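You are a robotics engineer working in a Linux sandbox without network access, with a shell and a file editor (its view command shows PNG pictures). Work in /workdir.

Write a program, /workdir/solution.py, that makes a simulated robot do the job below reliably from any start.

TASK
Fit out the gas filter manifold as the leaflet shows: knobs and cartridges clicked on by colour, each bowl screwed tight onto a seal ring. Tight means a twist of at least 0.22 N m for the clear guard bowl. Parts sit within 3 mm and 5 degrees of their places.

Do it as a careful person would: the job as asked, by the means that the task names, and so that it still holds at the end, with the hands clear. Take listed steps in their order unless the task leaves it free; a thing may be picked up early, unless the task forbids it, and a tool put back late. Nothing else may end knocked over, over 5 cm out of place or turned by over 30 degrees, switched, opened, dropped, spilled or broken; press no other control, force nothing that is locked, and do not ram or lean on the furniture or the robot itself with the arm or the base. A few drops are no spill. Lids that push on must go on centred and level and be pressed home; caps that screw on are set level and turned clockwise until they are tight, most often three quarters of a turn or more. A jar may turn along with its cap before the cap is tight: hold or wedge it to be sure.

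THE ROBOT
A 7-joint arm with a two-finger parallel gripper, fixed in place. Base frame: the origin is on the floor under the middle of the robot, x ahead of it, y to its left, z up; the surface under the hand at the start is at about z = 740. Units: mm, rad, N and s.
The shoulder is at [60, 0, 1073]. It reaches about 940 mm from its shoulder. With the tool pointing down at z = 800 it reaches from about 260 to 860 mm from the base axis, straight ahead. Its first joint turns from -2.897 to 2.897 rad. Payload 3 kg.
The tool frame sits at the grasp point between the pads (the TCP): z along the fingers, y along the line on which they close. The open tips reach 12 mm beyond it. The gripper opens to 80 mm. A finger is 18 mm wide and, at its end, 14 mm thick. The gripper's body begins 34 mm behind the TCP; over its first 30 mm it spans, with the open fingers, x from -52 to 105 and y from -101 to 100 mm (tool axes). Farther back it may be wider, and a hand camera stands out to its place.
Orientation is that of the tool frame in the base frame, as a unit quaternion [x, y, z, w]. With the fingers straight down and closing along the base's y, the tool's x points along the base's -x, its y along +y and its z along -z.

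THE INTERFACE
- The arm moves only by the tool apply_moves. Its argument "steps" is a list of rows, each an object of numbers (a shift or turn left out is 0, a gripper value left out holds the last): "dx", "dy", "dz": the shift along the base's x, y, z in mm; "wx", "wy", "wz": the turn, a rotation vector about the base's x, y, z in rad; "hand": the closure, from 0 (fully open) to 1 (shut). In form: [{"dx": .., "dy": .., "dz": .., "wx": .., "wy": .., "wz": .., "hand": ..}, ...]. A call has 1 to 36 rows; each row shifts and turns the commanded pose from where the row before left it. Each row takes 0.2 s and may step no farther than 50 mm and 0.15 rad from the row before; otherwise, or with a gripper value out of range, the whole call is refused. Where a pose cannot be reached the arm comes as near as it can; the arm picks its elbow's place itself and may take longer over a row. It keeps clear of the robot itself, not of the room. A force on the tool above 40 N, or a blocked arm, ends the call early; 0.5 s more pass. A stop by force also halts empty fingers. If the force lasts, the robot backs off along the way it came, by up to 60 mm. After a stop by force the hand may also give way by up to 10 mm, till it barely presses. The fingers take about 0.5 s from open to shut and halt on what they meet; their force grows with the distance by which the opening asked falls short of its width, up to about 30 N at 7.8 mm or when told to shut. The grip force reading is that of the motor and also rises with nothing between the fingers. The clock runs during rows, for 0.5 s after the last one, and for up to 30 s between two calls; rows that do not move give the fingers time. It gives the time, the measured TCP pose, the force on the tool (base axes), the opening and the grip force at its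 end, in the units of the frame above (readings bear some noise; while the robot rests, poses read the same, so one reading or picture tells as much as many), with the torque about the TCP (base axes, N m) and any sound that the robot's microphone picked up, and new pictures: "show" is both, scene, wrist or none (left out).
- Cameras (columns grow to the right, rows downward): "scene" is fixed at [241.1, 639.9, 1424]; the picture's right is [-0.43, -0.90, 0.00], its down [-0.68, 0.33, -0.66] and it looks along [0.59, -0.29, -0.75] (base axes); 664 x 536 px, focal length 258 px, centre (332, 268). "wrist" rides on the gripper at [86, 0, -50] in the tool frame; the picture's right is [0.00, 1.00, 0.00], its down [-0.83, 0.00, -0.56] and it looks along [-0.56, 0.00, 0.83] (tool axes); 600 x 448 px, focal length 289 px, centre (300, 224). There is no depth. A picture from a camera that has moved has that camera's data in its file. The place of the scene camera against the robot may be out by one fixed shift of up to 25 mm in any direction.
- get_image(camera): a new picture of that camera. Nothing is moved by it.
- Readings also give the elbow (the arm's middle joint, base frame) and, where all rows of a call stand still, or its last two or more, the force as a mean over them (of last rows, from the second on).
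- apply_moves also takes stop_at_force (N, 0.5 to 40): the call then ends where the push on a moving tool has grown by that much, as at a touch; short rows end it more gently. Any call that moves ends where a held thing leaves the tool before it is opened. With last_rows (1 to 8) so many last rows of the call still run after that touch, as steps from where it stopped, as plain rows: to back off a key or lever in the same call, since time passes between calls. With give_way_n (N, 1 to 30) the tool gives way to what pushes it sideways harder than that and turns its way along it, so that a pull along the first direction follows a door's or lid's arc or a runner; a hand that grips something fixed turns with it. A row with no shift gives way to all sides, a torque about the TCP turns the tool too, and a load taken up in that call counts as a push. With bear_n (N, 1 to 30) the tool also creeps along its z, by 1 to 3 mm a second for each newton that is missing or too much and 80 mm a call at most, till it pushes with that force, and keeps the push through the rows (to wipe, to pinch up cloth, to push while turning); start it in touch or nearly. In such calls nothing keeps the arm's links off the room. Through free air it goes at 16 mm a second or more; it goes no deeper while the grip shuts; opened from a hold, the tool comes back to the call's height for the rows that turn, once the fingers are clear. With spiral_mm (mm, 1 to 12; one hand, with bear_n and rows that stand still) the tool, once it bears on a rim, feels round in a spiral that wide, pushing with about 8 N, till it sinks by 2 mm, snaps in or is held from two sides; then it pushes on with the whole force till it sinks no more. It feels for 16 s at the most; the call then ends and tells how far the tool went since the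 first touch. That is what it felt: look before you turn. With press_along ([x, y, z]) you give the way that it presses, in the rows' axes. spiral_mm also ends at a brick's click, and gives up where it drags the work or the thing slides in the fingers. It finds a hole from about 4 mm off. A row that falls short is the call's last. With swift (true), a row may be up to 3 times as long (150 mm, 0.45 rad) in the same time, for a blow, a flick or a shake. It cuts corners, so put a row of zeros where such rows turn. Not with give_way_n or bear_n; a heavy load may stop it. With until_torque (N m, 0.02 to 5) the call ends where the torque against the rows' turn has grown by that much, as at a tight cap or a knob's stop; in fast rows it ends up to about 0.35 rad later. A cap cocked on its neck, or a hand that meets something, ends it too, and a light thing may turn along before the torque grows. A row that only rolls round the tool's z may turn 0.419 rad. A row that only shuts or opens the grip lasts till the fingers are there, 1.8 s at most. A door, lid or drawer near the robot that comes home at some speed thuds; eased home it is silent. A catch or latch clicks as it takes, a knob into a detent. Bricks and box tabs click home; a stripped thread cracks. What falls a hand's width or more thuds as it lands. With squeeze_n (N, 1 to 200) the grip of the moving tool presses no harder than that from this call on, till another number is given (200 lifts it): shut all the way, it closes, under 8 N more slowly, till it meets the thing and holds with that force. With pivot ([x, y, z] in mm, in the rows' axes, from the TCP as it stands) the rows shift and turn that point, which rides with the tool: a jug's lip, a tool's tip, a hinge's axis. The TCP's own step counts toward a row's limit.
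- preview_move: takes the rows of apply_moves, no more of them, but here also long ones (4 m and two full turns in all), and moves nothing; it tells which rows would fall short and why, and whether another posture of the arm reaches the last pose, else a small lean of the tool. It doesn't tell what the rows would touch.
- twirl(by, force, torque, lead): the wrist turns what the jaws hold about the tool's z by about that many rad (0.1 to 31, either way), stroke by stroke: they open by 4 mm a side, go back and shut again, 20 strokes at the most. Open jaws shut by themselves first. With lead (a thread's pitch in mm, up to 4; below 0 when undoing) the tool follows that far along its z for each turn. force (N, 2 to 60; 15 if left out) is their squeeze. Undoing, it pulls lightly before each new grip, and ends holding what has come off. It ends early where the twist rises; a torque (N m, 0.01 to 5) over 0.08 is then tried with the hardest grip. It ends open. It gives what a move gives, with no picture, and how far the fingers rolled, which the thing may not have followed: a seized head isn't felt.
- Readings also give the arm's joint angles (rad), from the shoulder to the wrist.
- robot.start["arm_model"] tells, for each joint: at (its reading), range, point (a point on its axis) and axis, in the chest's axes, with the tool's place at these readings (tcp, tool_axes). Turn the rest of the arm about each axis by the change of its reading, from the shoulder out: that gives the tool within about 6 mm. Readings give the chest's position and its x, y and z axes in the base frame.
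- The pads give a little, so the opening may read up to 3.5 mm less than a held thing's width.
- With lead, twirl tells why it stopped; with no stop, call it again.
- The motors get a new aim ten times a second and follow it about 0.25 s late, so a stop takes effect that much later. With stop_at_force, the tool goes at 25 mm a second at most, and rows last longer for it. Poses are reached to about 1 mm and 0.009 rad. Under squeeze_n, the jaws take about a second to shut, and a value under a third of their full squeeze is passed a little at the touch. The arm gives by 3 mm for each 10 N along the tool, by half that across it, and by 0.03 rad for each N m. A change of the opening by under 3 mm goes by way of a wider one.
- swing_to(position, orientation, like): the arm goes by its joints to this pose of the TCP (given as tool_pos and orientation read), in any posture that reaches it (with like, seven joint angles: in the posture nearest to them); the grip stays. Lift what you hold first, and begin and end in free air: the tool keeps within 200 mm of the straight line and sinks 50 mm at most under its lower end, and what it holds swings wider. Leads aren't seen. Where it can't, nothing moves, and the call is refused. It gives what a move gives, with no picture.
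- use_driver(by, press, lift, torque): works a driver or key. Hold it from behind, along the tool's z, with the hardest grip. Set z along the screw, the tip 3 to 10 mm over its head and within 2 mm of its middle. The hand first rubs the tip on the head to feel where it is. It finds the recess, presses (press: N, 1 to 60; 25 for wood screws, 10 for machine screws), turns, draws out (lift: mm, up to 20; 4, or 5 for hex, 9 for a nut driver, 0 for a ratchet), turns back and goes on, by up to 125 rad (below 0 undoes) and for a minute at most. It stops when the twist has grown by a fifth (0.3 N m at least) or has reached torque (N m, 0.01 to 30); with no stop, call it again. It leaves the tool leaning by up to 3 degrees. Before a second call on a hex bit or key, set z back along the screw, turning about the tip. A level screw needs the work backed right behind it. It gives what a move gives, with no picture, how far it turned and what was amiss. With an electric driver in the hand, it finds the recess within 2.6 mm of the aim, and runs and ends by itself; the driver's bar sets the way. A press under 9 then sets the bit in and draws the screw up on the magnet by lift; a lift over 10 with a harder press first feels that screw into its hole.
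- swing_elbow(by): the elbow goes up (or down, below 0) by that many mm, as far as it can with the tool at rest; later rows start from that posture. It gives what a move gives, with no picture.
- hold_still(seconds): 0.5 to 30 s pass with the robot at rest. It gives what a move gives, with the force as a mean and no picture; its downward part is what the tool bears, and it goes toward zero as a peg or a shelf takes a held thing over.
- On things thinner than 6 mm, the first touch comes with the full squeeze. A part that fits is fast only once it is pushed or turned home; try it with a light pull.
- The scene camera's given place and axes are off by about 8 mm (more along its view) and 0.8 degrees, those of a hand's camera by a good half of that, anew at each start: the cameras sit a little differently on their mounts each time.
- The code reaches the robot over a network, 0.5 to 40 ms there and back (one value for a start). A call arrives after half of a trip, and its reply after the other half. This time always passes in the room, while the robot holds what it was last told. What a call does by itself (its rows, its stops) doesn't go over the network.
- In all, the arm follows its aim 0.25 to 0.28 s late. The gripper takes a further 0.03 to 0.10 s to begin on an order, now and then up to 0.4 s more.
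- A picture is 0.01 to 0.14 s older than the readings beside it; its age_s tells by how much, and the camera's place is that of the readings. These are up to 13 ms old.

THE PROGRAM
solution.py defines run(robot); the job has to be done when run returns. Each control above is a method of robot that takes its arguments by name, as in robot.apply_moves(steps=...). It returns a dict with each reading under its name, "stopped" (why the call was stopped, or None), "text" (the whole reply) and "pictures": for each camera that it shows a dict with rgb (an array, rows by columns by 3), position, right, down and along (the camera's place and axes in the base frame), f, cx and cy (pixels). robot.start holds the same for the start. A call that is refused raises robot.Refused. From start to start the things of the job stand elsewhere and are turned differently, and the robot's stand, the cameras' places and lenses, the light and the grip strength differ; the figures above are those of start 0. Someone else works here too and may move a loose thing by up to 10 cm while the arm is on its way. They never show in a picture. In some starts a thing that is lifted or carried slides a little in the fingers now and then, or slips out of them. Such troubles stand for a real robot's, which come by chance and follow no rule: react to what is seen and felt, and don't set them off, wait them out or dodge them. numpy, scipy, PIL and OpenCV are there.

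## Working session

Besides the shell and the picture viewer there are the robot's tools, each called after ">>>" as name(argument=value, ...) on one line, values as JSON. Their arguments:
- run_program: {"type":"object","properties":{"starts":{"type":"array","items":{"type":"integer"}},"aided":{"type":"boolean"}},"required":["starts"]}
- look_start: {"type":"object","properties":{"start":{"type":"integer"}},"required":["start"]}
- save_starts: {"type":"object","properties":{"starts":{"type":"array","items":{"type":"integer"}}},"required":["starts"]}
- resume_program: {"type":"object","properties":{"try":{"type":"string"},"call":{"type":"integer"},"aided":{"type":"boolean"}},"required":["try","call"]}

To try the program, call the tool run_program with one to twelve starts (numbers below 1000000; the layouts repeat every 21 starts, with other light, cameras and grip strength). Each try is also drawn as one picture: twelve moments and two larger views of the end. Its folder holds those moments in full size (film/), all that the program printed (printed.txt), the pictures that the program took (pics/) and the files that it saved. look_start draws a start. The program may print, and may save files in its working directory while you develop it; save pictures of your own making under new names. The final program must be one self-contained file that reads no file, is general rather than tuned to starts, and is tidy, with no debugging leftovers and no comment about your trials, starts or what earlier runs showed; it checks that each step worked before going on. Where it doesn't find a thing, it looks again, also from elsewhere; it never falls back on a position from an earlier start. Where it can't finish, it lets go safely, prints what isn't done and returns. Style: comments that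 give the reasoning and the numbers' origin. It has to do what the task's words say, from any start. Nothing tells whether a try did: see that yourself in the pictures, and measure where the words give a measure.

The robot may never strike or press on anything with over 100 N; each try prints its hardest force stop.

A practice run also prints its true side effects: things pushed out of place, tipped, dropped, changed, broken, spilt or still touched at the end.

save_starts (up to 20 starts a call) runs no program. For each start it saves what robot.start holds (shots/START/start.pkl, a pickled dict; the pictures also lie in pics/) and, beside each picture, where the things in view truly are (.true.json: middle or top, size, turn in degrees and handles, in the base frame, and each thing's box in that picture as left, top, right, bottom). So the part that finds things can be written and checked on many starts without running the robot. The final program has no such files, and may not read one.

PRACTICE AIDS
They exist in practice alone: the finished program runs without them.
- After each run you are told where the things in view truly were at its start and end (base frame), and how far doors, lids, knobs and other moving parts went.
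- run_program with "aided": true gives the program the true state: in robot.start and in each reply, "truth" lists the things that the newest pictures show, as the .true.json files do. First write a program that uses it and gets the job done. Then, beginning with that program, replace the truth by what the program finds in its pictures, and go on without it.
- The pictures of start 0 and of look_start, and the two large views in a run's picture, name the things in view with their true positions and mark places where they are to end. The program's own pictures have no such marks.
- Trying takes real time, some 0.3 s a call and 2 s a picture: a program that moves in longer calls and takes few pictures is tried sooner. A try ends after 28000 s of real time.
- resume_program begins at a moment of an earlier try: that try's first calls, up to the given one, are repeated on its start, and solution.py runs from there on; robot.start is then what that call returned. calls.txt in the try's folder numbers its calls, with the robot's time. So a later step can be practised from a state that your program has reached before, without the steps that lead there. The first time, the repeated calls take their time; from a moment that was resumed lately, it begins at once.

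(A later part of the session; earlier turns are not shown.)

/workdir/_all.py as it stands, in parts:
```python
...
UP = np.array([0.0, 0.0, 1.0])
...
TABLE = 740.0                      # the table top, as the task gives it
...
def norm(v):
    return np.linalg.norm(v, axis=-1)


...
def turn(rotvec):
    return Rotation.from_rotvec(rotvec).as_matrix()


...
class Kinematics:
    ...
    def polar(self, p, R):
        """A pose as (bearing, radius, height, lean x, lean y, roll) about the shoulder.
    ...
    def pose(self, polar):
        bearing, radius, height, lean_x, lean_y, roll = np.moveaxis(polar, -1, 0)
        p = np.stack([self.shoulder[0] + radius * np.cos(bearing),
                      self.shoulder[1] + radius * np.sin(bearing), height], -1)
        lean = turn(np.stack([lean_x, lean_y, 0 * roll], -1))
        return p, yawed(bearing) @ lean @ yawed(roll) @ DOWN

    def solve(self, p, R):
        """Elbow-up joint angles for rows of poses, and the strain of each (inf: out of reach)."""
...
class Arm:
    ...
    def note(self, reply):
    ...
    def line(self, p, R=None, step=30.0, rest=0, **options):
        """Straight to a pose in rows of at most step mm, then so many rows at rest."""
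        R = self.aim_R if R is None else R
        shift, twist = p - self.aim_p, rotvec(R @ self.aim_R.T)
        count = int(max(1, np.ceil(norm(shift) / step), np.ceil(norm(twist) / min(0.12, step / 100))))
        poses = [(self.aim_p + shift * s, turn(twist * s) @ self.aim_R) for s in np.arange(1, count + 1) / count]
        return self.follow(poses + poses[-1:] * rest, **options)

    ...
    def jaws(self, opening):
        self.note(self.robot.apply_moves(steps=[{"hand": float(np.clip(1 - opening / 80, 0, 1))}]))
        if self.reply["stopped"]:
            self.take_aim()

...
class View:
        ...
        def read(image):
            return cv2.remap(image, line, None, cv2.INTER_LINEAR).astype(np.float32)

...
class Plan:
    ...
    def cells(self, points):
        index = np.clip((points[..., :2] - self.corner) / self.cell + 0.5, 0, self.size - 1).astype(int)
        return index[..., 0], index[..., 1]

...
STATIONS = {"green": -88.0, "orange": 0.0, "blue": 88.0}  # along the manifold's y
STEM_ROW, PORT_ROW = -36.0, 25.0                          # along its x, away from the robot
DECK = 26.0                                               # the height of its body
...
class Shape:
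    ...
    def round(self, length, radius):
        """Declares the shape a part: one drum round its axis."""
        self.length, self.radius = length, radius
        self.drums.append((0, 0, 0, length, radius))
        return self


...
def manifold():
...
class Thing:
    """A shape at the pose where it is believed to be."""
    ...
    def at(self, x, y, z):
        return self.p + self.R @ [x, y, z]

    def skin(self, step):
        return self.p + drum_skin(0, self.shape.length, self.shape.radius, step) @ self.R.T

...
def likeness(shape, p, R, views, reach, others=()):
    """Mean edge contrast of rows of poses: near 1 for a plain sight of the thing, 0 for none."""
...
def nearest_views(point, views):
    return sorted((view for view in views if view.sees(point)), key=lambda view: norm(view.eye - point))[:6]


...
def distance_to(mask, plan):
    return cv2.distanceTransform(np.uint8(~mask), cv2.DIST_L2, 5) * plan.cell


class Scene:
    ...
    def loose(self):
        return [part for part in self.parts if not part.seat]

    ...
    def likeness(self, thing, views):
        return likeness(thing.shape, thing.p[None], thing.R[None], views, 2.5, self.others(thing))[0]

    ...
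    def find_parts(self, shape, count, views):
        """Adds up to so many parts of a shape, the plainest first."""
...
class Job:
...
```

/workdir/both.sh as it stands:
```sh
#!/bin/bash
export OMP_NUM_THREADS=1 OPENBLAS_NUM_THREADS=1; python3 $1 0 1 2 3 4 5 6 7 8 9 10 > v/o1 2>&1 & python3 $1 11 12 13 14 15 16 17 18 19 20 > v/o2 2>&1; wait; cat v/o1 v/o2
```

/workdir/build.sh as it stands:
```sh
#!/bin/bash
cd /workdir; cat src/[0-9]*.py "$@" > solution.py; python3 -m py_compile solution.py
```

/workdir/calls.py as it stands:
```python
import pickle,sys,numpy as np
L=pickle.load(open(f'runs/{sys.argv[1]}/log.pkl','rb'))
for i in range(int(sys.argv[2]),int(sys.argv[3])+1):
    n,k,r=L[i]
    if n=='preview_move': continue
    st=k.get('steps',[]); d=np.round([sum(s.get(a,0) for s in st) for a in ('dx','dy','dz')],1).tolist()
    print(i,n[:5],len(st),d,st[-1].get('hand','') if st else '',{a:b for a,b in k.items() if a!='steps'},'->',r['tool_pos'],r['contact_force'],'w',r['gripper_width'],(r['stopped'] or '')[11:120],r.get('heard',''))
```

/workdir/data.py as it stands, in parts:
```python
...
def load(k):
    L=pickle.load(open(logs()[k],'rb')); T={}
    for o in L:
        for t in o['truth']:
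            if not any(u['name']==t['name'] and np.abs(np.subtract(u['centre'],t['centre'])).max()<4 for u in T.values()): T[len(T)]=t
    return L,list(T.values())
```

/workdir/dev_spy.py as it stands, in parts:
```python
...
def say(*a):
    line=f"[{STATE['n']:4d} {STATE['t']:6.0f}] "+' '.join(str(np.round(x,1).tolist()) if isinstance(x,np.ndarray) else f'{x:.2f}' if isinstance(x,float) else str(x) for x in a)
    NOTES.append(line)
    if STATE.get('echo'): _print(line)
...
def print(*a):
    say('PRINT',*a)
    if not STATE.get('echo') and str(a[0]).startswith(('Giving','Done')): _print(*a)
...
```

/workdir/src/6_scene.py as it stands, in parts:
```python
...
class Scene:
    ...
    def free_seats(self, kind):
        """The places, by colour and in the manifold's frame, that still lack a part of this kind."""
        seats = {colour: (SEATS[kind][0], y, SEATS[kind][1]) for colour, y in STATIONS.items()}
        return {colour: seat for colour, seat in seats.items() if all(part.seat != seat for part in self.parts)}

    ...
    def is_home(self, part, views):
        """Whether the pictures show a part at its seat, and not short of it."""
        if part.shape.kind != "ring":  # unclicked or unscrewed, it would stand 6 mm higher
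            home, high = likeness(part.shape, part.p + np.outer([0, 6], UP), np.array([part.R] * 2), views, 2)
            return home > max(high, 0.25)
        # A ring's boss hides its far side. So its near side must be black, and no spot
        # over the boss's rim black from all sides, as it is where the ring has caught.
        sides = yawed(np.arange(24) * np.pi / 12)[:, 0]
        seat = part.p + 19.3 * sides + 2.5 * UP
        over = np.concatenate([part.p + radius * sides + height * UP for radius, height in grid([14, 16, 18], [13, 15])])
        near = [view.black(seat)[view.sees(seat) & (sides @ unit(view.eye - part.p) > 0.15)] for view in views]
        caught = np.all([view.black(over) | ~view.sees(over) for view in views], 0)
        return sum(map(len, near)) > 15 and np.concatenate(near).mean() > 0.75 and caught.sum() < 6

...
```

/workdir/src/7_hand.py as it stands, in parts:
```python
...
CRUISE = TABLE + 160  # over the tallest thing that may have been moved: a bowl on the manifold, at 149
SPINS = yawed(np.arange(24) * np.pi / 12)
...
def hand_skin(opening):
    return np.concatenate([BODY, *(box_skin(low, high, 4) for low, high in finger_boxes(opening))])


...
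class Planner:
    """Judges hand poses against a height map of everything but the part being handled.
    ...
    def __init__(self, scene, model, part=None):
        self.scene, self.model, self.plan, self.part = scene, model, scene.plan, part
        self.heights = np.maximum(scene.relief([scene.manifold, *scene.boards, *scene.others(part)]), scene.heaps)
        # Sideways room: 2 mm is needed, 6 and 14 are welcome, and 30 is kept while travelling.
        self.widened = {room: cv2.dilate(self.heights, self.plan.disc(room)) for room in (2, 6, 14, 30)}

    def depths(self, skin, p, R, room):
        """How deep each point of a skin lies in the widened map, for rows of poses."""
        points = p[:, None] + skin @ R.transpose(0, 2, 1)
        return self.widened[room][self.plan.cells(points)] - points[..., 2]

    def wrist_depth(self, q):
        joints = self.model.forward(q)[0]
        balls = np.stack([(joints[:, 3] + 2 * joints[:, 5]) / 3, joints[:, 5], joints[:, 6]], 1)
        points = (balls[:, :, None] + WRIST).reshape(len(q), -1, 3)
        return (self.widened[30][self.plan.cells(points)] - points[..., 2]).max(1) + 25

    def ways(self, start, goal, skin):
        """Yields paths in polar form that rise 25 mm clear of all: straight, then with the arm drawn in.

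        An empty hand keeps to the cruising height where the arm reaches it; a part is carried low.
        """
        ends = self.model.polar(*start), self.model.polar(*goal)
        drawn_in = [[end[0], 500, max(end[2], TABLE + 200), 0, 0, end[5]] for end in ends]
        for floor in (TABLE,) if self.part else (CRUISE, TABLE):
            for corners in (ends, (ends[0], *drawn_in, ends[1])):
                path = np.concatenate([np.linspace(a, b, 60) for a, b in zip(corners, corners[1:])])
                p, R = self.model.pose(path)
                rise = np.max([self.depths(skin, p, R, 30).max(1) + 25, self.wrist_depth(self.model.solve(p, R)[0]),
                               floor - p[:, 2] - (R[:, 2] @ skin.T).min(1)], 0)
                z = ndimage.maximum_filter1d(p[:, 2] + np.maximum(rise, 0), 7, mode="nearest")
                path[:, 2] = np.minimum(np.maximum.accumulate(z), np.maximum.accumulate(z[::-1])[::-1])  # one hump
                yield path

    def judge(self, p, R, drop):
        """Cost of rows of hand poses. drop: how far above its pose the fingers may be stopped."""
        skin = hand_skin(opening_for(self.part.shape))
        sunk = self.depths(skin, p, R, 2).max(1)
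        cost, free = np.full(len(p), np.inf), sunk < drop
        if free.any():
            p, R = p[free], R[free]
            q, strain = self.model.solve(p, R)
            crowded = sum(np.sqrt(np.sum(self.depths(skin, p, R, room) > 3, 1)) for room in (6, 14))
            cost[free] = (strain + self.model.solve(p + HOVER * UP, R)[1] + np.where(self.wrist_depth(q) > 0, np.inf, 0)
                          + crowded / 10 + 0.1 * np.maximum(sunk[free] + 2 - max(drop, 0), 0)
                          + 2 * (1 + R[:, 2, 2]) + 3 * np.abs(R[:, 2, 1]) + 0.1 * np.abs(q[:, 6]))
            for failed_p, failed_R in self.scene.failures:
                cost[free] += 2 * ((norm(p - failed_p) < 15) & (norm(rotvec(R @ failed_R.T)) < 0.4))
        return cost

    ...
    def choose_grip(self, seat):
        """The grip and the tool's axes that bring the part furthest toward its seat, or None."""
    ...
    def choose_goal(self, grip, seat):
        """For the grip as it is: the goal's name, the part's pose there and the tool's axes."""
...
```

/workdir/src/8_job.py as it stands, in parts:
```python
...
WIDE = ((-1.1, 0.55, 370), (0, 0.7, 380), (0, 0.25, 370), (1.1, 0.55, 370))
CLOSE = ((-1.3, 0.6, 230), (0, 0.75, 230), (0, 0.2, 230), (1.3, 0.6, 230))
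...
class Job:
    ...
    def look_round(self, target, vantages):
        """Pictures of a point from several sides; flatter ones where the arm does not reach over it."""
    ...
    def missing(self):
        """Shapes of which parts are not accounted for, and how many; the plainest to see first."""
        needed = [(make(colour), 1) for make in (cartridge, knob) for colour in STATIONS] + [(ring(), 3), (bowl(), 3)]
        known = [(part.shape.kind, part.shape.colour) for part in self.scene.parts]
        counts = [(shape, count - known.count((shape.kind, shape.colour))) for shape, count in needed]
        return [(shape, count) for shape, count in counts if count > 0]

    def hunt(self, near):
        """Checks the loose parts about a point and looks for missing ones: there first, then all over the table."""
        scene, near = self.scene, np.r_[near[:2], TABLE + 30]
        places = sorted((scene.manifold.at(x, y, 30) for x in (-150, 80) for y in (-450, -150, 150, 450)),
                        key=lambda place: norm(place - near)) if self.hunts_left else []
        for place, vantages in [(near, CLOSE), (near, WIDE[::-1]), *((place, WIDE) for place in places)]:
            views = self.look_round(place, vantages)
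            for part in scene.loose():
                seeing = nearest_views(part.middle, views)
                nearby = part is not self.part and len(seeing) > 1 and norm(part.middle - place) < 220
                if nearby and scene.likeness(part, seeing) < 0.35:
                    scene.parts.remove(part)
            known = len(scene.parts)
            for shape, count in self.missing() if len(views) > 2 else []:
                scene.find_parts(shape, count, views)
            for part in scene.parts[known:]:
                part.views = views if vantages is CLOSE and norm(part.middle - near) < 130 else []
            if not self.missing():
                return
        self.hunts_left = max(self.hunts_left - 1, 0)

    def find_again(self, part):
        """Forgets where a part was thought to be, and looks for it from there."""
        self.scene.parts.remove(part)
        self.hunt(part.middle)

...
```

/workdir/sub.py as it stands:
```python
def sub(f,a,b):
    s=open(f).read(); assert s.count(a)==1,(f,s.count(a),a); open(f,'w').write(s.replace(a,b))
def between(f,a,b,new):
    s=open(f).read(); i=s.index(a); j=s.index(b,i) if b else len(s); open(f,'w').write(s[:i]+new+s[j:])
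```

>>> run_program(starts=[43,46,48,55,57], aided=true)

```text
start 43: the program ran to its end; ended at 792 s after 510 calls; force stops 0; side effects: gf knob0 on the floor; picture: runs/020_start43/film.png
truly, at the start (base frame, mm): black seal ring middle [470.0, 592.0, 760.0], turned -93.0 degrees; black seal ring middle [466.0, 518.0, 760.0], turned -93.0 degrees; black seal ring middle [462.0, 444.0, 760.0], turned -93.0 degrees; blue valve knob middle [482.0, -100.0, 758.0], turned -90.0 degrees; blue oil cartridge middle [528.0, -75.0, 797.0], turned 35.0 degrees; clear guard bowl middle [545.0, 571.0, 809.0], turned 23.0 degrees; orange valve knob middle [478.0, 4.0, 758.0], turned 25.0 degrees; orange water cartridge middle [528.0, -246.0, 787.0], turned 114.0 degrees; clear guard bowl middle [635.0, 466.0, 799.0], turned 5.0 degrees; green valve knob middle [440.0, -156.0, 758.0], turned -173.0 degrees; green oxygen cartridge middle [665.0, -58.0, 787.0], turned -44.0 degrees; clear guard bowl middle [545.0, 440.0, 809.0], turned -93.0 degrees; filter manifold middle [560.0, 210.0, 764.0], turned -90.0 degrees; bowl board middle [504.0, 516.0, 751.0], turned -93.0 degrees
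truly, at the end (base frame, mm): black seal ring middle [470.0, 592.0, 760.0], turned -93.0 degrees; black seal ring middle [466.0, 518.0, 760.0], turned -93.0 degrees; black seal ring middle [462.0, 444.0, 760.0], turned -93.0 degrees; blue valve knob middle [630.0, -706.0, 8.0], turned -180.0 degrees; blue oil cartridge middle [528.0, -75.0, 797.0], turned 35.0 degrees; clear guard bowl middle [545.0, 571.0, 809.0], turned 23.0 degrees; orange valve knob middle [524.0, 210.0, 781.0], turned 54.0 degrees; orange water cartridge middle [528.0, -246.0, 787.0], turned 114.0 degrees; clear guard bowl middle [635.0, 466.0, 799.0], turned 5.0 degrees; green valve knob middle [524.0, 122.0, 781.0], turned -162.0 degrees; green oxygen cartridge middle [665.0, -58.0, 787.0], turned -44.0 degrees; clear guard bowl middle [545.0, 440.0, 809.0], turned -93.0 degrees; cartridge board middle [520.0, -100.0, 749.0], turned -90.0 degrees
Giving up: the tries at the knobs are used up.

start 46: the program ran to its end; ended at 1527 s after 945 calls; force stops 0; side effects: none; picture: runs/020_start46/film.png
truly, at the start (base frame, mm): black seal ring middle [756.0, 28.0, 760.0], turned -130.0 degrees; black seal ring middle [708.0, -28.0, 760.0], turned -130.0 degrees; black seal ring middle [660.0, -85.0, 760.0], turned -130.0 degrees; blue valve knob middle [279.0, -499.0, 758.0], turned -119.0 degrees; blue oil cartridge middle [404.0, -611.0, 753.0], turned 46.0 degrees; clear guard bowl middle [924.0, -99.0, 762.0], turned 47.0 degrees; orange valve knob middle [281.0, -410.0, 758.0], turned 131.0 degrees; orange water cartridge middle [227.0, -629.0, 787.0], turned -10.0 degrees; clear guard bowl middle [772.0, -104.0, 809.0], turned -158.0 degrees; green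 valve knob middle [148.0, -508.0, 748.0], turned 148.0 degrees; green oxygen cartridge middle [354.0, -482.0, 797.0], turned 153.0 degrees; clear guard bowl middle [709.0, -156.0, 809.0], turned 140.0 degrees; filter manifold middle [544.0, -318.0, 764.0], turned -135.0 degrees; cartridge board middle [297.0, -509.0, 749.0], turned -135.0 degrees
truly, at the end (base frame, mm): black seal ring middle [624.0, -275.0, 768.0], turned -86.0 degrees; black seal ring middle [561.0, -336.0, 768.0], turned 34.0 degrees; black seal ring middle [499.0, -398.0, 768.0], turned 17.0 degrees; blue valve knob middle [582.0, -231.0, 781.0], turned 1.0 degrees; blue oil cartridge middle [625.0, -275.0, 826.0], turned 91.0 degrees; clear guard bowl middle [924.0, -99.0, 762.0], turned 47.0 degrees; orange valve knob middle [519.0, -293.0, 781.0], turned 146.0 degrees; orange water cartridge middle [562.0, -337.0, 826.0], turned 34.0 degrees; clear guard bowl middle [562.0, -336.0, 829.0], turned -173.0 degrees; green valve knob middle [456.0, -354.0, 781.0], turned 132.0 degrees; green oxygen cartridge middle [499.0, -398.0, 826.0], turned 167.0 degrees; clear guard bowl middle [499.0, -398.0, 829.0], turned 112.0 degrees; bowl board middle [737.0, -53.0, 751.0], turned -130.0 degrees
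truly, parts that move: white sample mailer right front ear turns from 90 (shut) to 0 (open) degrees: -0 at the start, -0 to -0 on the way, -0 at the end; white sample mailer left front ear turns from 90 (shut) to 0 (open) degrees: -0 at the start, -0 to -0 on the way, -0 at the end; white sample mailer front wall turns from 90 (shut) to 0 (open) degrees: 0 at the start, 0 to 0 on the way, 0 at the end
Giving up: the tries at the bowls are used up.

start 48: the program ran to its end; ended at 1209 s after 523 calls; force stops 0; side effects: none; picture: runs/020_start48/film.png
truly, at the start (base frame, mm): black seal ring middle [516.0, 646.0, 760.0], turned -86.0 degrees; black seal ring middle [521.0, 572.0, 760.0], turned -86.0 degrees; black seal ring middle [526.0, 498.0, 760.0], turned -86.0 degrees; blue valve knob middle [532.0, -50.0, 758.0], turned -90.0 degrees; blue oil cartridge middle [610.0, -32.0, 797.0], turned -59.0 degrees; clear guard bowl middle [689.0, 607.0, 799.0], turned 149.0 degrees; orange valve knob middle [465.0, 28.0, 752.0], turned -89.0 degrees; orange water cartridge middle [600.0, -220.0, 787.0], turned -59.0 degrees; clear guard bowl middle [604.0, 577.0, 809.0], turned -86.0 degrees; green valve knob middle [564.0, -118.0, 758.0], turned 83.0 degrees; green oxygen cartridge middle [682.0, -2.0, 787.0], turned 43.0 degrees; clear guard bowl middle [683.0, 476.0, 799.0], turned -131.0 degrees; bowl board middle [558.0, 574.0, 751.0], turned -86.0 degrees; filter manifold middle [610.0, 260.0, 764.0], turned -90.0 degrees
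truly, at the end (base frame, mm): blue valve knob middle [575.0, 348.0, 781.0], turned 60.0 degrees; blue oil cartridge middle [636.0, 348.0, 826.0], turned -29.0 degrees; clear guard bowl middle [636.0, 347.0, 829.0], turned -137.0 degrees; orange valve knob middle [574.0, 260.0, 781.0], turned 108.0 degrees; orange water cartridge middle [635.0, 259.0, 826.0], turned -15.0 degrees; clear guard bowl middle [635.0, 259.0, 829.0], turned -113.0 degrees; green valve knob middle [573.0, 172.0, 781.0], turned -172.0 degrees; green oxygen cartridge middle [635.0, 171.0, 826.0], turned 57.0 degrees; clear guard bowl middle [634.0, 171.0, 829.0], turned -139.0 degrees; filter manifold middle [610.0, 260.0, 764.0], turned -91.0 degrees; cartridge board middle [570.0, -50.0, 749.0], turned -90.0 degrees; gas filter leaflet middle [960.0, 55.0, 873.0], turned -93.0 degrees; bowl board middle [558.0, 574.0, 751.0], turned -86.0 degrees
Done: all knobs, rings, cartridges and bowls are fitted.

start 55: the program ran to its end; ended at 1131 s after 501 calls; force stops 0; side effects: none; picture: runs/020_start55/film.png
truly, at the start (base frame, mm): black seal ring middle [493.0, 659.0, 760.0], turned -98.0 degrees; black seal ring middle [483.0, 586.0, 760.0], turned -98.0 degrees; black seal ring middle [473.0, 512.0, 760.0], turned -98.0 degrees; blue valve knob middle [483.0, -23.0, 758.0], turned 111.0 degrees; blue oil cartridge middle [586.0, -23.0, 797.0], turned 134.0 degrees; clear guard bowl middle [533.0, 718.0, 799.0], turned -167.0 degrees; orange valve knob middle [391.0, 36.0, 748.0], turned 98.0 degrees; orange water cartridge middle [608.0, -216.0, 753.0], turned -176.0 degrees; clear guard bowl middle [626.0, 558.0, 799.0], turned 107.0 degrees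; green valve knob middle [530.0, -169.0, 753.0], turned 173.0 degrees; green oxygen cartridge middle [534.0, 55.0, 797.0], turned 77.0 degrees; clear guard bowl middle [541.0, 513.0, 809.0], turned 12.0 degrees; filter manifold middle [560.0, 260.0, 764.0], turned -90.0 degrees; cartridge board middle [522.0, -48.0, 749.0], turned -87.0 degrees
truly, at the end (base frame, mm): blue valve knob middle [524.0, 349.0, 781.0], turned 126.0 degrees; blue oil cartridge middle [585.0, 349.0, 826.0], turned 164.0 degrees; clear guard bowl middle [585.0, 349.0, 829.0], turned 44.0 degrees; orange valve knob middle [524.0, 261.0, 781.0], turned 129.0 degrees; orange water cartridge middle [585.0, 261.0, 826.0], turned -5.0 degrees; clear guard bowl middle [585.0, 261.0, 829.0], turned 48.0 degrees; green valve knob middle [524.0, 173.0, 781.0], turned 47.0 degrees; green oxygen cartridge middle [585.0, 173.0, 826.0], turned 92.0 degrees; clear guard bowl middle [585.0, 173.0, 829.0], turned -27.0 degrees; filter manifold middle [560.0, 261.0, 764.0], turned -90.0 degrees; cartridge board middle [522.0, -48.0, 749.0], turned -87.0 degrees; gas filter leaflet middle [941.0, 39.0, 873.0], turned -80.0 degrees; bowl board middle [520.0, 581.0, 751.0], turned -98.0 degrees
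Done: all knobs, rings, cartridges and bowls are fitted.

start 57: the program ran to its end; ended at 1415 s after 650 calls; force stops 0; side effects: none; picture: runs/020_start57/film.png
truly, at the start (base frame, mm): black seal ring middle [75.0, 715.0, 760.0], turned -44.0 degrees; black seal ring middle [128.0, 663.0, 760.0], turned -44.0 degrees; black seal ring middle [180.0, 611.0, 760.0], turned -44.0 degrees; blue valve knob middle [548.0, 194.0, 754.0], turned -27.0 degrees; blue oil cartridge middle [660.0, 273.0, 797.0], turned -128.0 degrees; clear guard bowl middle [153.0, 857.0, 799.0], turned 162.0 degrees; orange valve knob middle [493.0, 221.0, 752.0], turned -37.0 degrees; orange water cartridge middle [760.0, 183.0, 787.0], turned 64.0 degrees; clear guard bowl middle [265.0, 806.0, 761.0], turned 129.0 degrees; green valve knob middle [663.0, 161.0, 758.0], turned 59.0 degrees; green oxygen cartridge middle [543.0, 335.0, 797.0], turned 46.0 degrees; clear guard bowl middle [254.0, 642.0, 809.0], turned 121.0 degrees; cartridge board middle [615.0, 262.0, 749.0], turned -45.0 degrees
truly, at the end (base frame, mm): blue valve knob middle [338.0, 547.0, 781.0], turned 21.0 degrees; blue oil cartridge middle [382.0, 590.0, 826.0], turned -100.0 degrees; clear guard bowl middle [443.0, 526.0, 829.0], turned -124.0 degrees; orange valve knob middle [399.0, 484.0, 781.0], turned 135.0 degrees; orange water cartridge middle [443.0, 527.0, 826.0], turned 108.0 degrees; clear guard bowl middle [382.0, 590.0, 829.0], turned -23.0 degrees; green valve knob middle [460.0, 421.0, 781.0], turned 103.0 degrees; green oxygen cartridge middle [504.0, 463.0, 826.0], turned 59.0 degrees; clear guard bowl middle [504.0, 463.0, 829.0], turned 68.0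 degrees; filter manifold middle [425.0, 509.0, 764.0], turned -46.0 degrees; cartridge board middle [615.0, 262.0, 749.0], turned -45.0 degrees; gas filter leaflet middle [789.0, 541.0, 873.0], turned -37.0 degrees; bowl board middle [154.0, 690.0, 751.0], turned -44.0 degrees
Done: all knobs, rings, cartridges and bowls are fitted.
```

```bash
cd /workdir; grep -v "like\|manifold moved\|flip" runs/020_start43/notes.txt | grep -B6 -A8 -m1 "left the tool" | cut -c1-150; echo; grep -v "like\|manifold moved\|flip\|held" runs/020_start46/notes.txt | awk '/SEATED bowl/{n++} n>=2' | cut -c1-150 | head -14; cat runs/020_*/notes.txt | grep "INSPECT \(cart\|bowl\)" | cut -c22-60 | sort | awk '{printf "%s %s/%s; ",$1,$4,$6}'
```

```text
[  91    168]   above 0.00 tips 2.21
[  93    171] SEATED orange knob
[  93    171] PICK blue knob [-76.0, -310.0, 18.0] slant -30 [-6.0, 0.0, 16.9] R435 out-0.1 sd0.5 roll-1.3
[ 103    191]  gripped w 23.60 grip [-5.1, -0.0, 15.7]
[ 103    191] GOAL seat [-36.0, 88.0, 40.0] 0
[ 105    194] heard thud
[ 106    195] stop apply_moves stopped in row 3: the held thing left the tool; the commanded pose is  [-0.4, -0.9, 0.3] z 886.20
[ 106    195] PRINT Trying again: the arm was stopped on its way (stopped in row 3: the held thing left the tool; the commanded pose is now the measur
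[ 107    196] heard thud, thud
[ 107    196] HUNT [-68.0, -296.0, 139.0] ['blue knob']
[ 128    224] swing
[ 140    240] swing
[ 146    254] swing
[ 155    265] swing
[ 161    276] swing

[ 480    985] SEATED bowl
[ 480    985] HUNT [111.0, 425.0, 22.0] ['bowl']
[ 500   1006]  found bowl [111.0, 425.0, 22.0] False err [1.1, -0.5, -0.4] tilt 91.30 / 91 missing 0
[ 500   1006] HUNT [111.0, 425.0, 22.0] ['bowl']
[ 520   1028]  found bowl [111.0, 425.0, 22.0] False err [1.0, -0.5, -0.3] tilt 91.40 / 91 missing 0
[ 520   1028] HUNT [111.0, 425.0, 22.0] ['bowl']
[ 540   1052]  found bowl [111.0, 425.0, 21.0] False err [1.5, -0.1, -0.6] tilt 91.40 / 91 missing 0
[ 540   1052] HUNT [111.0, 425.0, 21.0] ['bowl']
[ 560   1076]  found bowl [111.0, 425.0, 21.0] False err [1.2, -0.3, -0.5] tilt 91.20 / 91 missing 0
[ 560   1076] HUNT [111.0, 425.0, 21.0] ['bowl']
[ 580   1099]  found bowl [111.0, 425.0, 22.0] False err [1.0, -0.3, -0.4] tilt 91.50 / 91 missing 0
[ 580   1099] HUNT [111.0, 425.0, 22.0] ['bowl']
[ 591   1113] swing
[ 603   1127]  found bowl [111.0, 425.0, 22.0] False err [1.1, -0.5, -0.3] tilt 91.30 / 91 missing 0
bowl 0.49/0.27; bowl 0.50/0.25; bowl 0.53/0.29; bowl 0.53/0.32; bowl 0.56/0.31; bowl 0.57/0.31; bowl 0.57/0.31; bowl 0.57/0.35; bowl 0.57/0.36; cartridge 0.58/0.39; cartridge 0.60/0.34; cartridge 0.71/0.36; cartridge 0.71/0.52; cartridge 0.72/0.51; cartridge 0.73/0.43; cartridge 0.73/0.44; cartridge 0.74/0.50; cartridge 0.75/0.39; cartridge 0.75/0.42; cartridge 0.76/0.49; cartridge 0.77/0.42; 
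```

```bash
cd /workdir && cat > t_drops.py <<'EOF'
import pickle,glob,re,sys,numpy as np
for d in sorted(sum((glob.glob(f'runs/{a}_*') for a in sys.argv[1:]),[])):
    try: N=open(d+'/notes.txt').read().splitlines(); L=pickle.load(open(d+'/log.pkl','rb'))
    except FileNotFoundError: continue
    for i,l in enumerate(N):
        if 'PICK' in l: pk=re.search(r'PICK (.*?) \[(.*?)\] slant (\S+)',l)
        if 'stop apply' in l and 'left the tool' in l:
            n=int(l[1:5]); r=L[n][2]
            h=next((re.search(r'HUNT \[(.*?)\]',x) for x in N[i:] if 'HUNT' in x),None); f=next((re.search(r'found (.*?) \[(.*?)\] (\w+) .*missing (\d)',x) for x in N[i:] if ' found' in x),None)
            print(d[5:],n,pk[1],'from',pk[2],'sl',pk[3],'| z',round(r['tool_pos'][2]-740),'at',h and h[1].rsplit(',',1)[0],'-> ',f and (f[2]+' '+f[3] if f[4]=='0' else 'LOST'))
EOF
python3 t_drops.py 014 015 018 019 020 | sed 's/\.0//g'; python3 calls.py 020_start43 103 107
```

```text
015_start10 147 green knob from -91, -423, 18 sl 0 | z 138 at -33, -167 ->  -51, -316, 18 True
015_start10 189 blue knob from -117, -354, 14 sl -30 | z 118 at -92, -120 ->  -89, -284, 18 True
018_start3 122 orange knob from -132, -251, 14 sl -45 | z 182 at -115, -200 ->  -40, -10, 34 False
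018_start5 436 green cartridge from -151, 85, 13 sl 45 | z 168 at -151, 84 ->  -147, 87, 13 False
018_start5 489 green cartridge from -152, 14, 47 sl 0 | z 244 at -90, -13 ->  -125, -42, 13 False
018_start5 735 bowl from -153, 90, 59 sl 0 | z 269 at -151, 90 ->  -168, 176, 21 False
018_start9 483 ring from -78, 247, 15 sl -15 | z 326 at -97, 33 ->  253, 112, 8 False
019_start62 369 ring from -150, 90, 2 sl 0 | z 87 at -30, 92 ->  -87, 95, 2 True
020_start43 106 blue knob from -76, -310, 18 sl -30 | z 146 at -68, -296 ->  LOST
103 apply 8 [0.0, 0.0, 15.0]  {'stop_at_force': 12} -> [482.1, -103.3, 781.8] [-0.3, 0.6, 0.0] w 23.6  
105 apply 8 [0.0, 0.0, 105.1]  {} -> [482.5, -102.3, 886.7] [-0.6, -0.8, -0.1] w 0.0  thud
106 apply 32 [45.3, 399.3, -53.1]  {} -> [489.8, -88.6, 886.2] [-0.4, -0.9, 0.3] w 0.0 row 3: the held thing left the tool; the commanded pose is now the measured one 
107 apply 1 [0, 0, 0] 0.525 {} -> [489.8, -89.5, 886.2] [0.4, 0.2, 1.4] w 38.1  thud, thud
```

```bash
cd /workdir && python3 - <<'EOF'
from sub import *
H='src/7_hand.py'; J='src/8_job.py'
between(H,'    def ways(self, start, goal, skin):','    def judge(','''    def profile(self, corners, skin, room, floor=TABLE):
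        """The path through corners in polar form, raised in one hump till the skin has that room all round."""
        path = np.concatenate([np.linspace(a, b, 60) for a, b in zip(corners, corners[1:])])
        p, R = self.model.pose(path)
        rise = np.max([self.depths(skin, p, R, room).max(1) + room, self.wrist_depth(self.model.solve(p, R)[0]),
                       floor - p[:, 2] - (R[:, 2] @ skin.T).min(1)], 0)
        z = ndimage.maximum_filter1d(p[:, 2] + np.maximum(rise, 0), 5, mode="nearest")
        path[:, 2] = np.minimum(np.maximum.accumulate(z), np.maximum.accumulate(z[::-1])[::-1])
        return path

    def ways(self, start, goal, skin):
        """Yields paths, the best first; with the arm drawn in only where it does not reach the direct one.

        An empty hand cruises high if it can. A part is carried low, round its neighbours
        rather than over them, so that it would neither fall far nor off the table.
        """
        first, last = self.model.polar(*start), self.model.polar(*goal)
        drawn_in = [[end[0], 500, max(end[2], TABLE + 200), 0, 0, end[5]] for end in (first, last)]
        if self.part:
            asides = start[0] + ASIDE * SPINS[::2, 0]
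            asides = asides[distance_to(~self.scene.table, self.plan)[self.plan.cells(asides)] > 100]
            routes = [(first, last)] + [(first, self.model.polar(p, start[1]), last) for p in asides]
            yield from sorted((self.profile(route, skin, ROOM) for route in routes), key=self.carrying_cost)[:4]
        for floor in (TABLE,) if self.part else (CRUISE, TABLE):
            for route in ((first, last), (first, *drawn_in, last)):
                yield self.profile(route, skin, 30, floor)

    def carrying_cost(self, path):
        """The mean height, with 25 mm of way counted as one more, and a strained arm as many."""
        p, R = self.model.pose(path)
        strain = np.minimum(self.model.solve(p[::6], R[::6])[1], 3)
        return p[:, 2].mean() + norm(np.diff(p[:, :2], axis=0)).sum() / 25 + 30 * strain.max()

''')
sub(H,'SPINS = ','ASIDE,ROOM=120,14\nSPINS = ')
sub(H,"# Sideways room: 2 mm is needed, 6 and 14 are welcome, and 30 is kept while travelling.","# Sideways room: 2 mm is needed and 6 is welcome; 14 is kept while carrying, and 30 in fast moves.")
between(J,'    def hunt(self, near):','    def find_again','''    def hunt(self, near):
        """Checks the loose parts about a point and looks for missing ones: there first, then all over the table."""
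        scene, near = self.scene, np.r_[near[:2], TABLE + 30]
        places = sorted((scene.manifold.at(x, y, 30) for x in (-150, 80) for y in (-450, -150, 150, 450)),
                        key=lambda place: norm(place - near)) if self.hunts_left else []
        views = []
        for place, vantages in [(near, CLOSE), (near, WIDE[::-1]), *((place, WIDE) for place in places)]:
            views = views[-4:] + self.look_round(place, vantages)
            for part in scene.loose():
                seeing = nearest_views(part.middle, views)
                nearby = part is not self.part and len(seeing) > 1 and norm(part.middle - place) < 220
                if nearby and scene.likeness(part, seeing) < 0.35:
                    scene.parts.remove(part)
            known = len(scene.parts)
            for shape, count in self.missing() if len(views) > 2 else []:
                scene.find_parts(shape, count, views)
            for part in scene.parts[known:]:
                part.views = views if place is near and norm(part.middle - near) < 130 else []
            if not self.missing():
                return
        self.hunts_left = max(self.hunts_left - 1, 0)

''')
EOF
cat > t_carry.py <<'EOF'
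from t_plan import *
for k in map(int,sys.argv[1:]):
    S,K=scene(k); line=[]
    for q in sorted([q for q in S.parts if q.shape.kind=='knob' and q.standing],key=lambda q:norm(q.p-K.shoulder)):
        seat=Thing(q.shape,S.manifold.at(STEM_ROW,STATIONS[q.shape.colour],DECK+6),S.manifold.R)
        P=Planner(S,K,q); g=P.choose_grip(seat)
        if g is None: continue
        grip,R=g; name,goal,R2=P.choose_goal(grip,seat)
        start=(q.p-R@grip.p+15*UP,R); end=(goal.p-R2@grip.p+45*UP,R2); skin=np.r_[hand_skin(24),grip.skin(8)]
        def h(path):
            p,R=K.pose(path); z=(p+R@grip.p)[:,2]-TABLE; d=np.r_[0,np.cumsum(norm(np.diff(p[:,:2],axis=0)))]
            return int(z[d<120].max()),int(z.max()),int(d[-1])
        e=K.polar(*start),K.polar(*end); t0=time.time(); best=next(P.ways(start,end,skin)); dt=time.time()-t0
        print(k,*h(P.profile(e,skin,30)),*h(P.profile(e,skin,14)),*h(best),round(dt,1),flush=True)
        q.p,q.R=goal.p,goal.R
EOF
./both.sh t_carry.py > v/carry.txt; python3 -c "
import numpy as np
A=np.loadtxt('v/carry.txt'); print(len(A))
for n,c in (('old',1),('14',4),('detour',7)): print(n,'early height',np.percentile(A[:,c],[10,25,50,75,90,100]),'max',np.percentile(A[:,c+1],[10,50,90,100]),'len',A[:,c+2].mean().round())
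print(A[:,-1].max())"
```

```text
53
old early height [ 58.  72.  90. 135. 135. 136.] max [ 77.  98. 135. 137.] len 341.0
14 early height [ 41.2  47.   68.  116.  119.  119. ] max [ 77.  77. 119. 119.] len 341.0
detour early height [ 24.   25.   33.   64.   73.2 119. ] max [ 77.  77. 119. 120.] len 383.0
5.6
```

```bash
cd /workdir && python3 - <<'EOF'
from sub import *
H='src/7_hand.py'
sub(H,'ASIDE,ROOM=120,14\n','')
sub(H,'asides = start[0] + ASIDE * SPINS[::2, 0]','asides = start[0] + 120 * SPINS[::2, 0]  # a little over half the palm\'s width')
sub(H,'self.profile(route, skin, ROOM)','self.profile(route, skin, 14)')
sub('src/6_scene.py','max(high, 0.25)','max(high, 0.3)')
EOF
cat > x_tight.py <<'EOF'


# ---- development: measures at what twist the last bowl begins to turn on ----
_screw=Job.screw
def _measure(j,part,seat):
    _screw(j,part,seat); a=j.arm
    if len(j.scene.free_seats('bowl'))>1: return
    a.note(j.robot.apply_moves(steps=[{'hand':1.0}],squeeze_n=200)); out=[]
    for k in range(14):
        a.line(a.aim_p,turn(-0.008*UP)@a.aim_R,rest=2,show='wrist')
        t=min((t for t in a.reply['truth'] if t['name'].endswith('bowl')),key=lambda t:norm(seat.p[:2]-t['centre'][:2]))
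        out.append((a.reply['ft_torque'][2],t['yaw']))
        if abs(out[-1][0])>0.36: break
    say('TIGHT',out); a.jaws(58)
Job.screw=_measure
EOF
./build.sh dev_spy.py x_tight.py; grep -h "stop twirl" runs/020_*/notes.txt | cut -c14-100 | sort | cut -c1-82 | uniq -c; python3 -c "
import pickle
L=pickle.load(open('runs/020_start55/log.pkl','rb')); r=[r for n,k,r in L if n=='twirl'][-1]; print(r['stopped'])"
```

```text
      1  stop twirl the twist at the wrist rose to the torque asked for [-0.1, -0.3, 0.4] 
      1  stop twirl the twist at the wrist rose to the torque asked for [-0.2, 0.4, -0.2] 
      1  stop twirl the twist at the wrist rose to the torque asked for [-0.6, 0.0, 0.0] z
      1  stop twirl the twist at the wrist rose to the torque asked for [-0.6, 0.3, -0.2] 
      1  stop twirl the twist at the wrist rose to the torque asked for [0.0, -0.5, -0.5] 
      1  stop twirl the twist at the wrist rose to the torque asked for [0.0, 0.1, 0.2] z 
      1  stop twirl the twist at the wrist rose to the torque asked for [0.1, 0.3, -0.2] z
      1  stop twirl the twist at the wrist rose to the torque asked for [0.1, 0.7, 0.3] z 
      1  stop twirl the twist at the wrist rose to the torque asked for [0.3, -0.9, -1.0] 
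      1  stop twirl the twist at the wrist rose to the torque asked for [0.6, 0.1, 0.4] z 
      1  stop twirl the twist at the wrist rose to the torque asked for [0.8, 0.3, 0.3] z 
the twist at the wrist rose to the torque asked for
```

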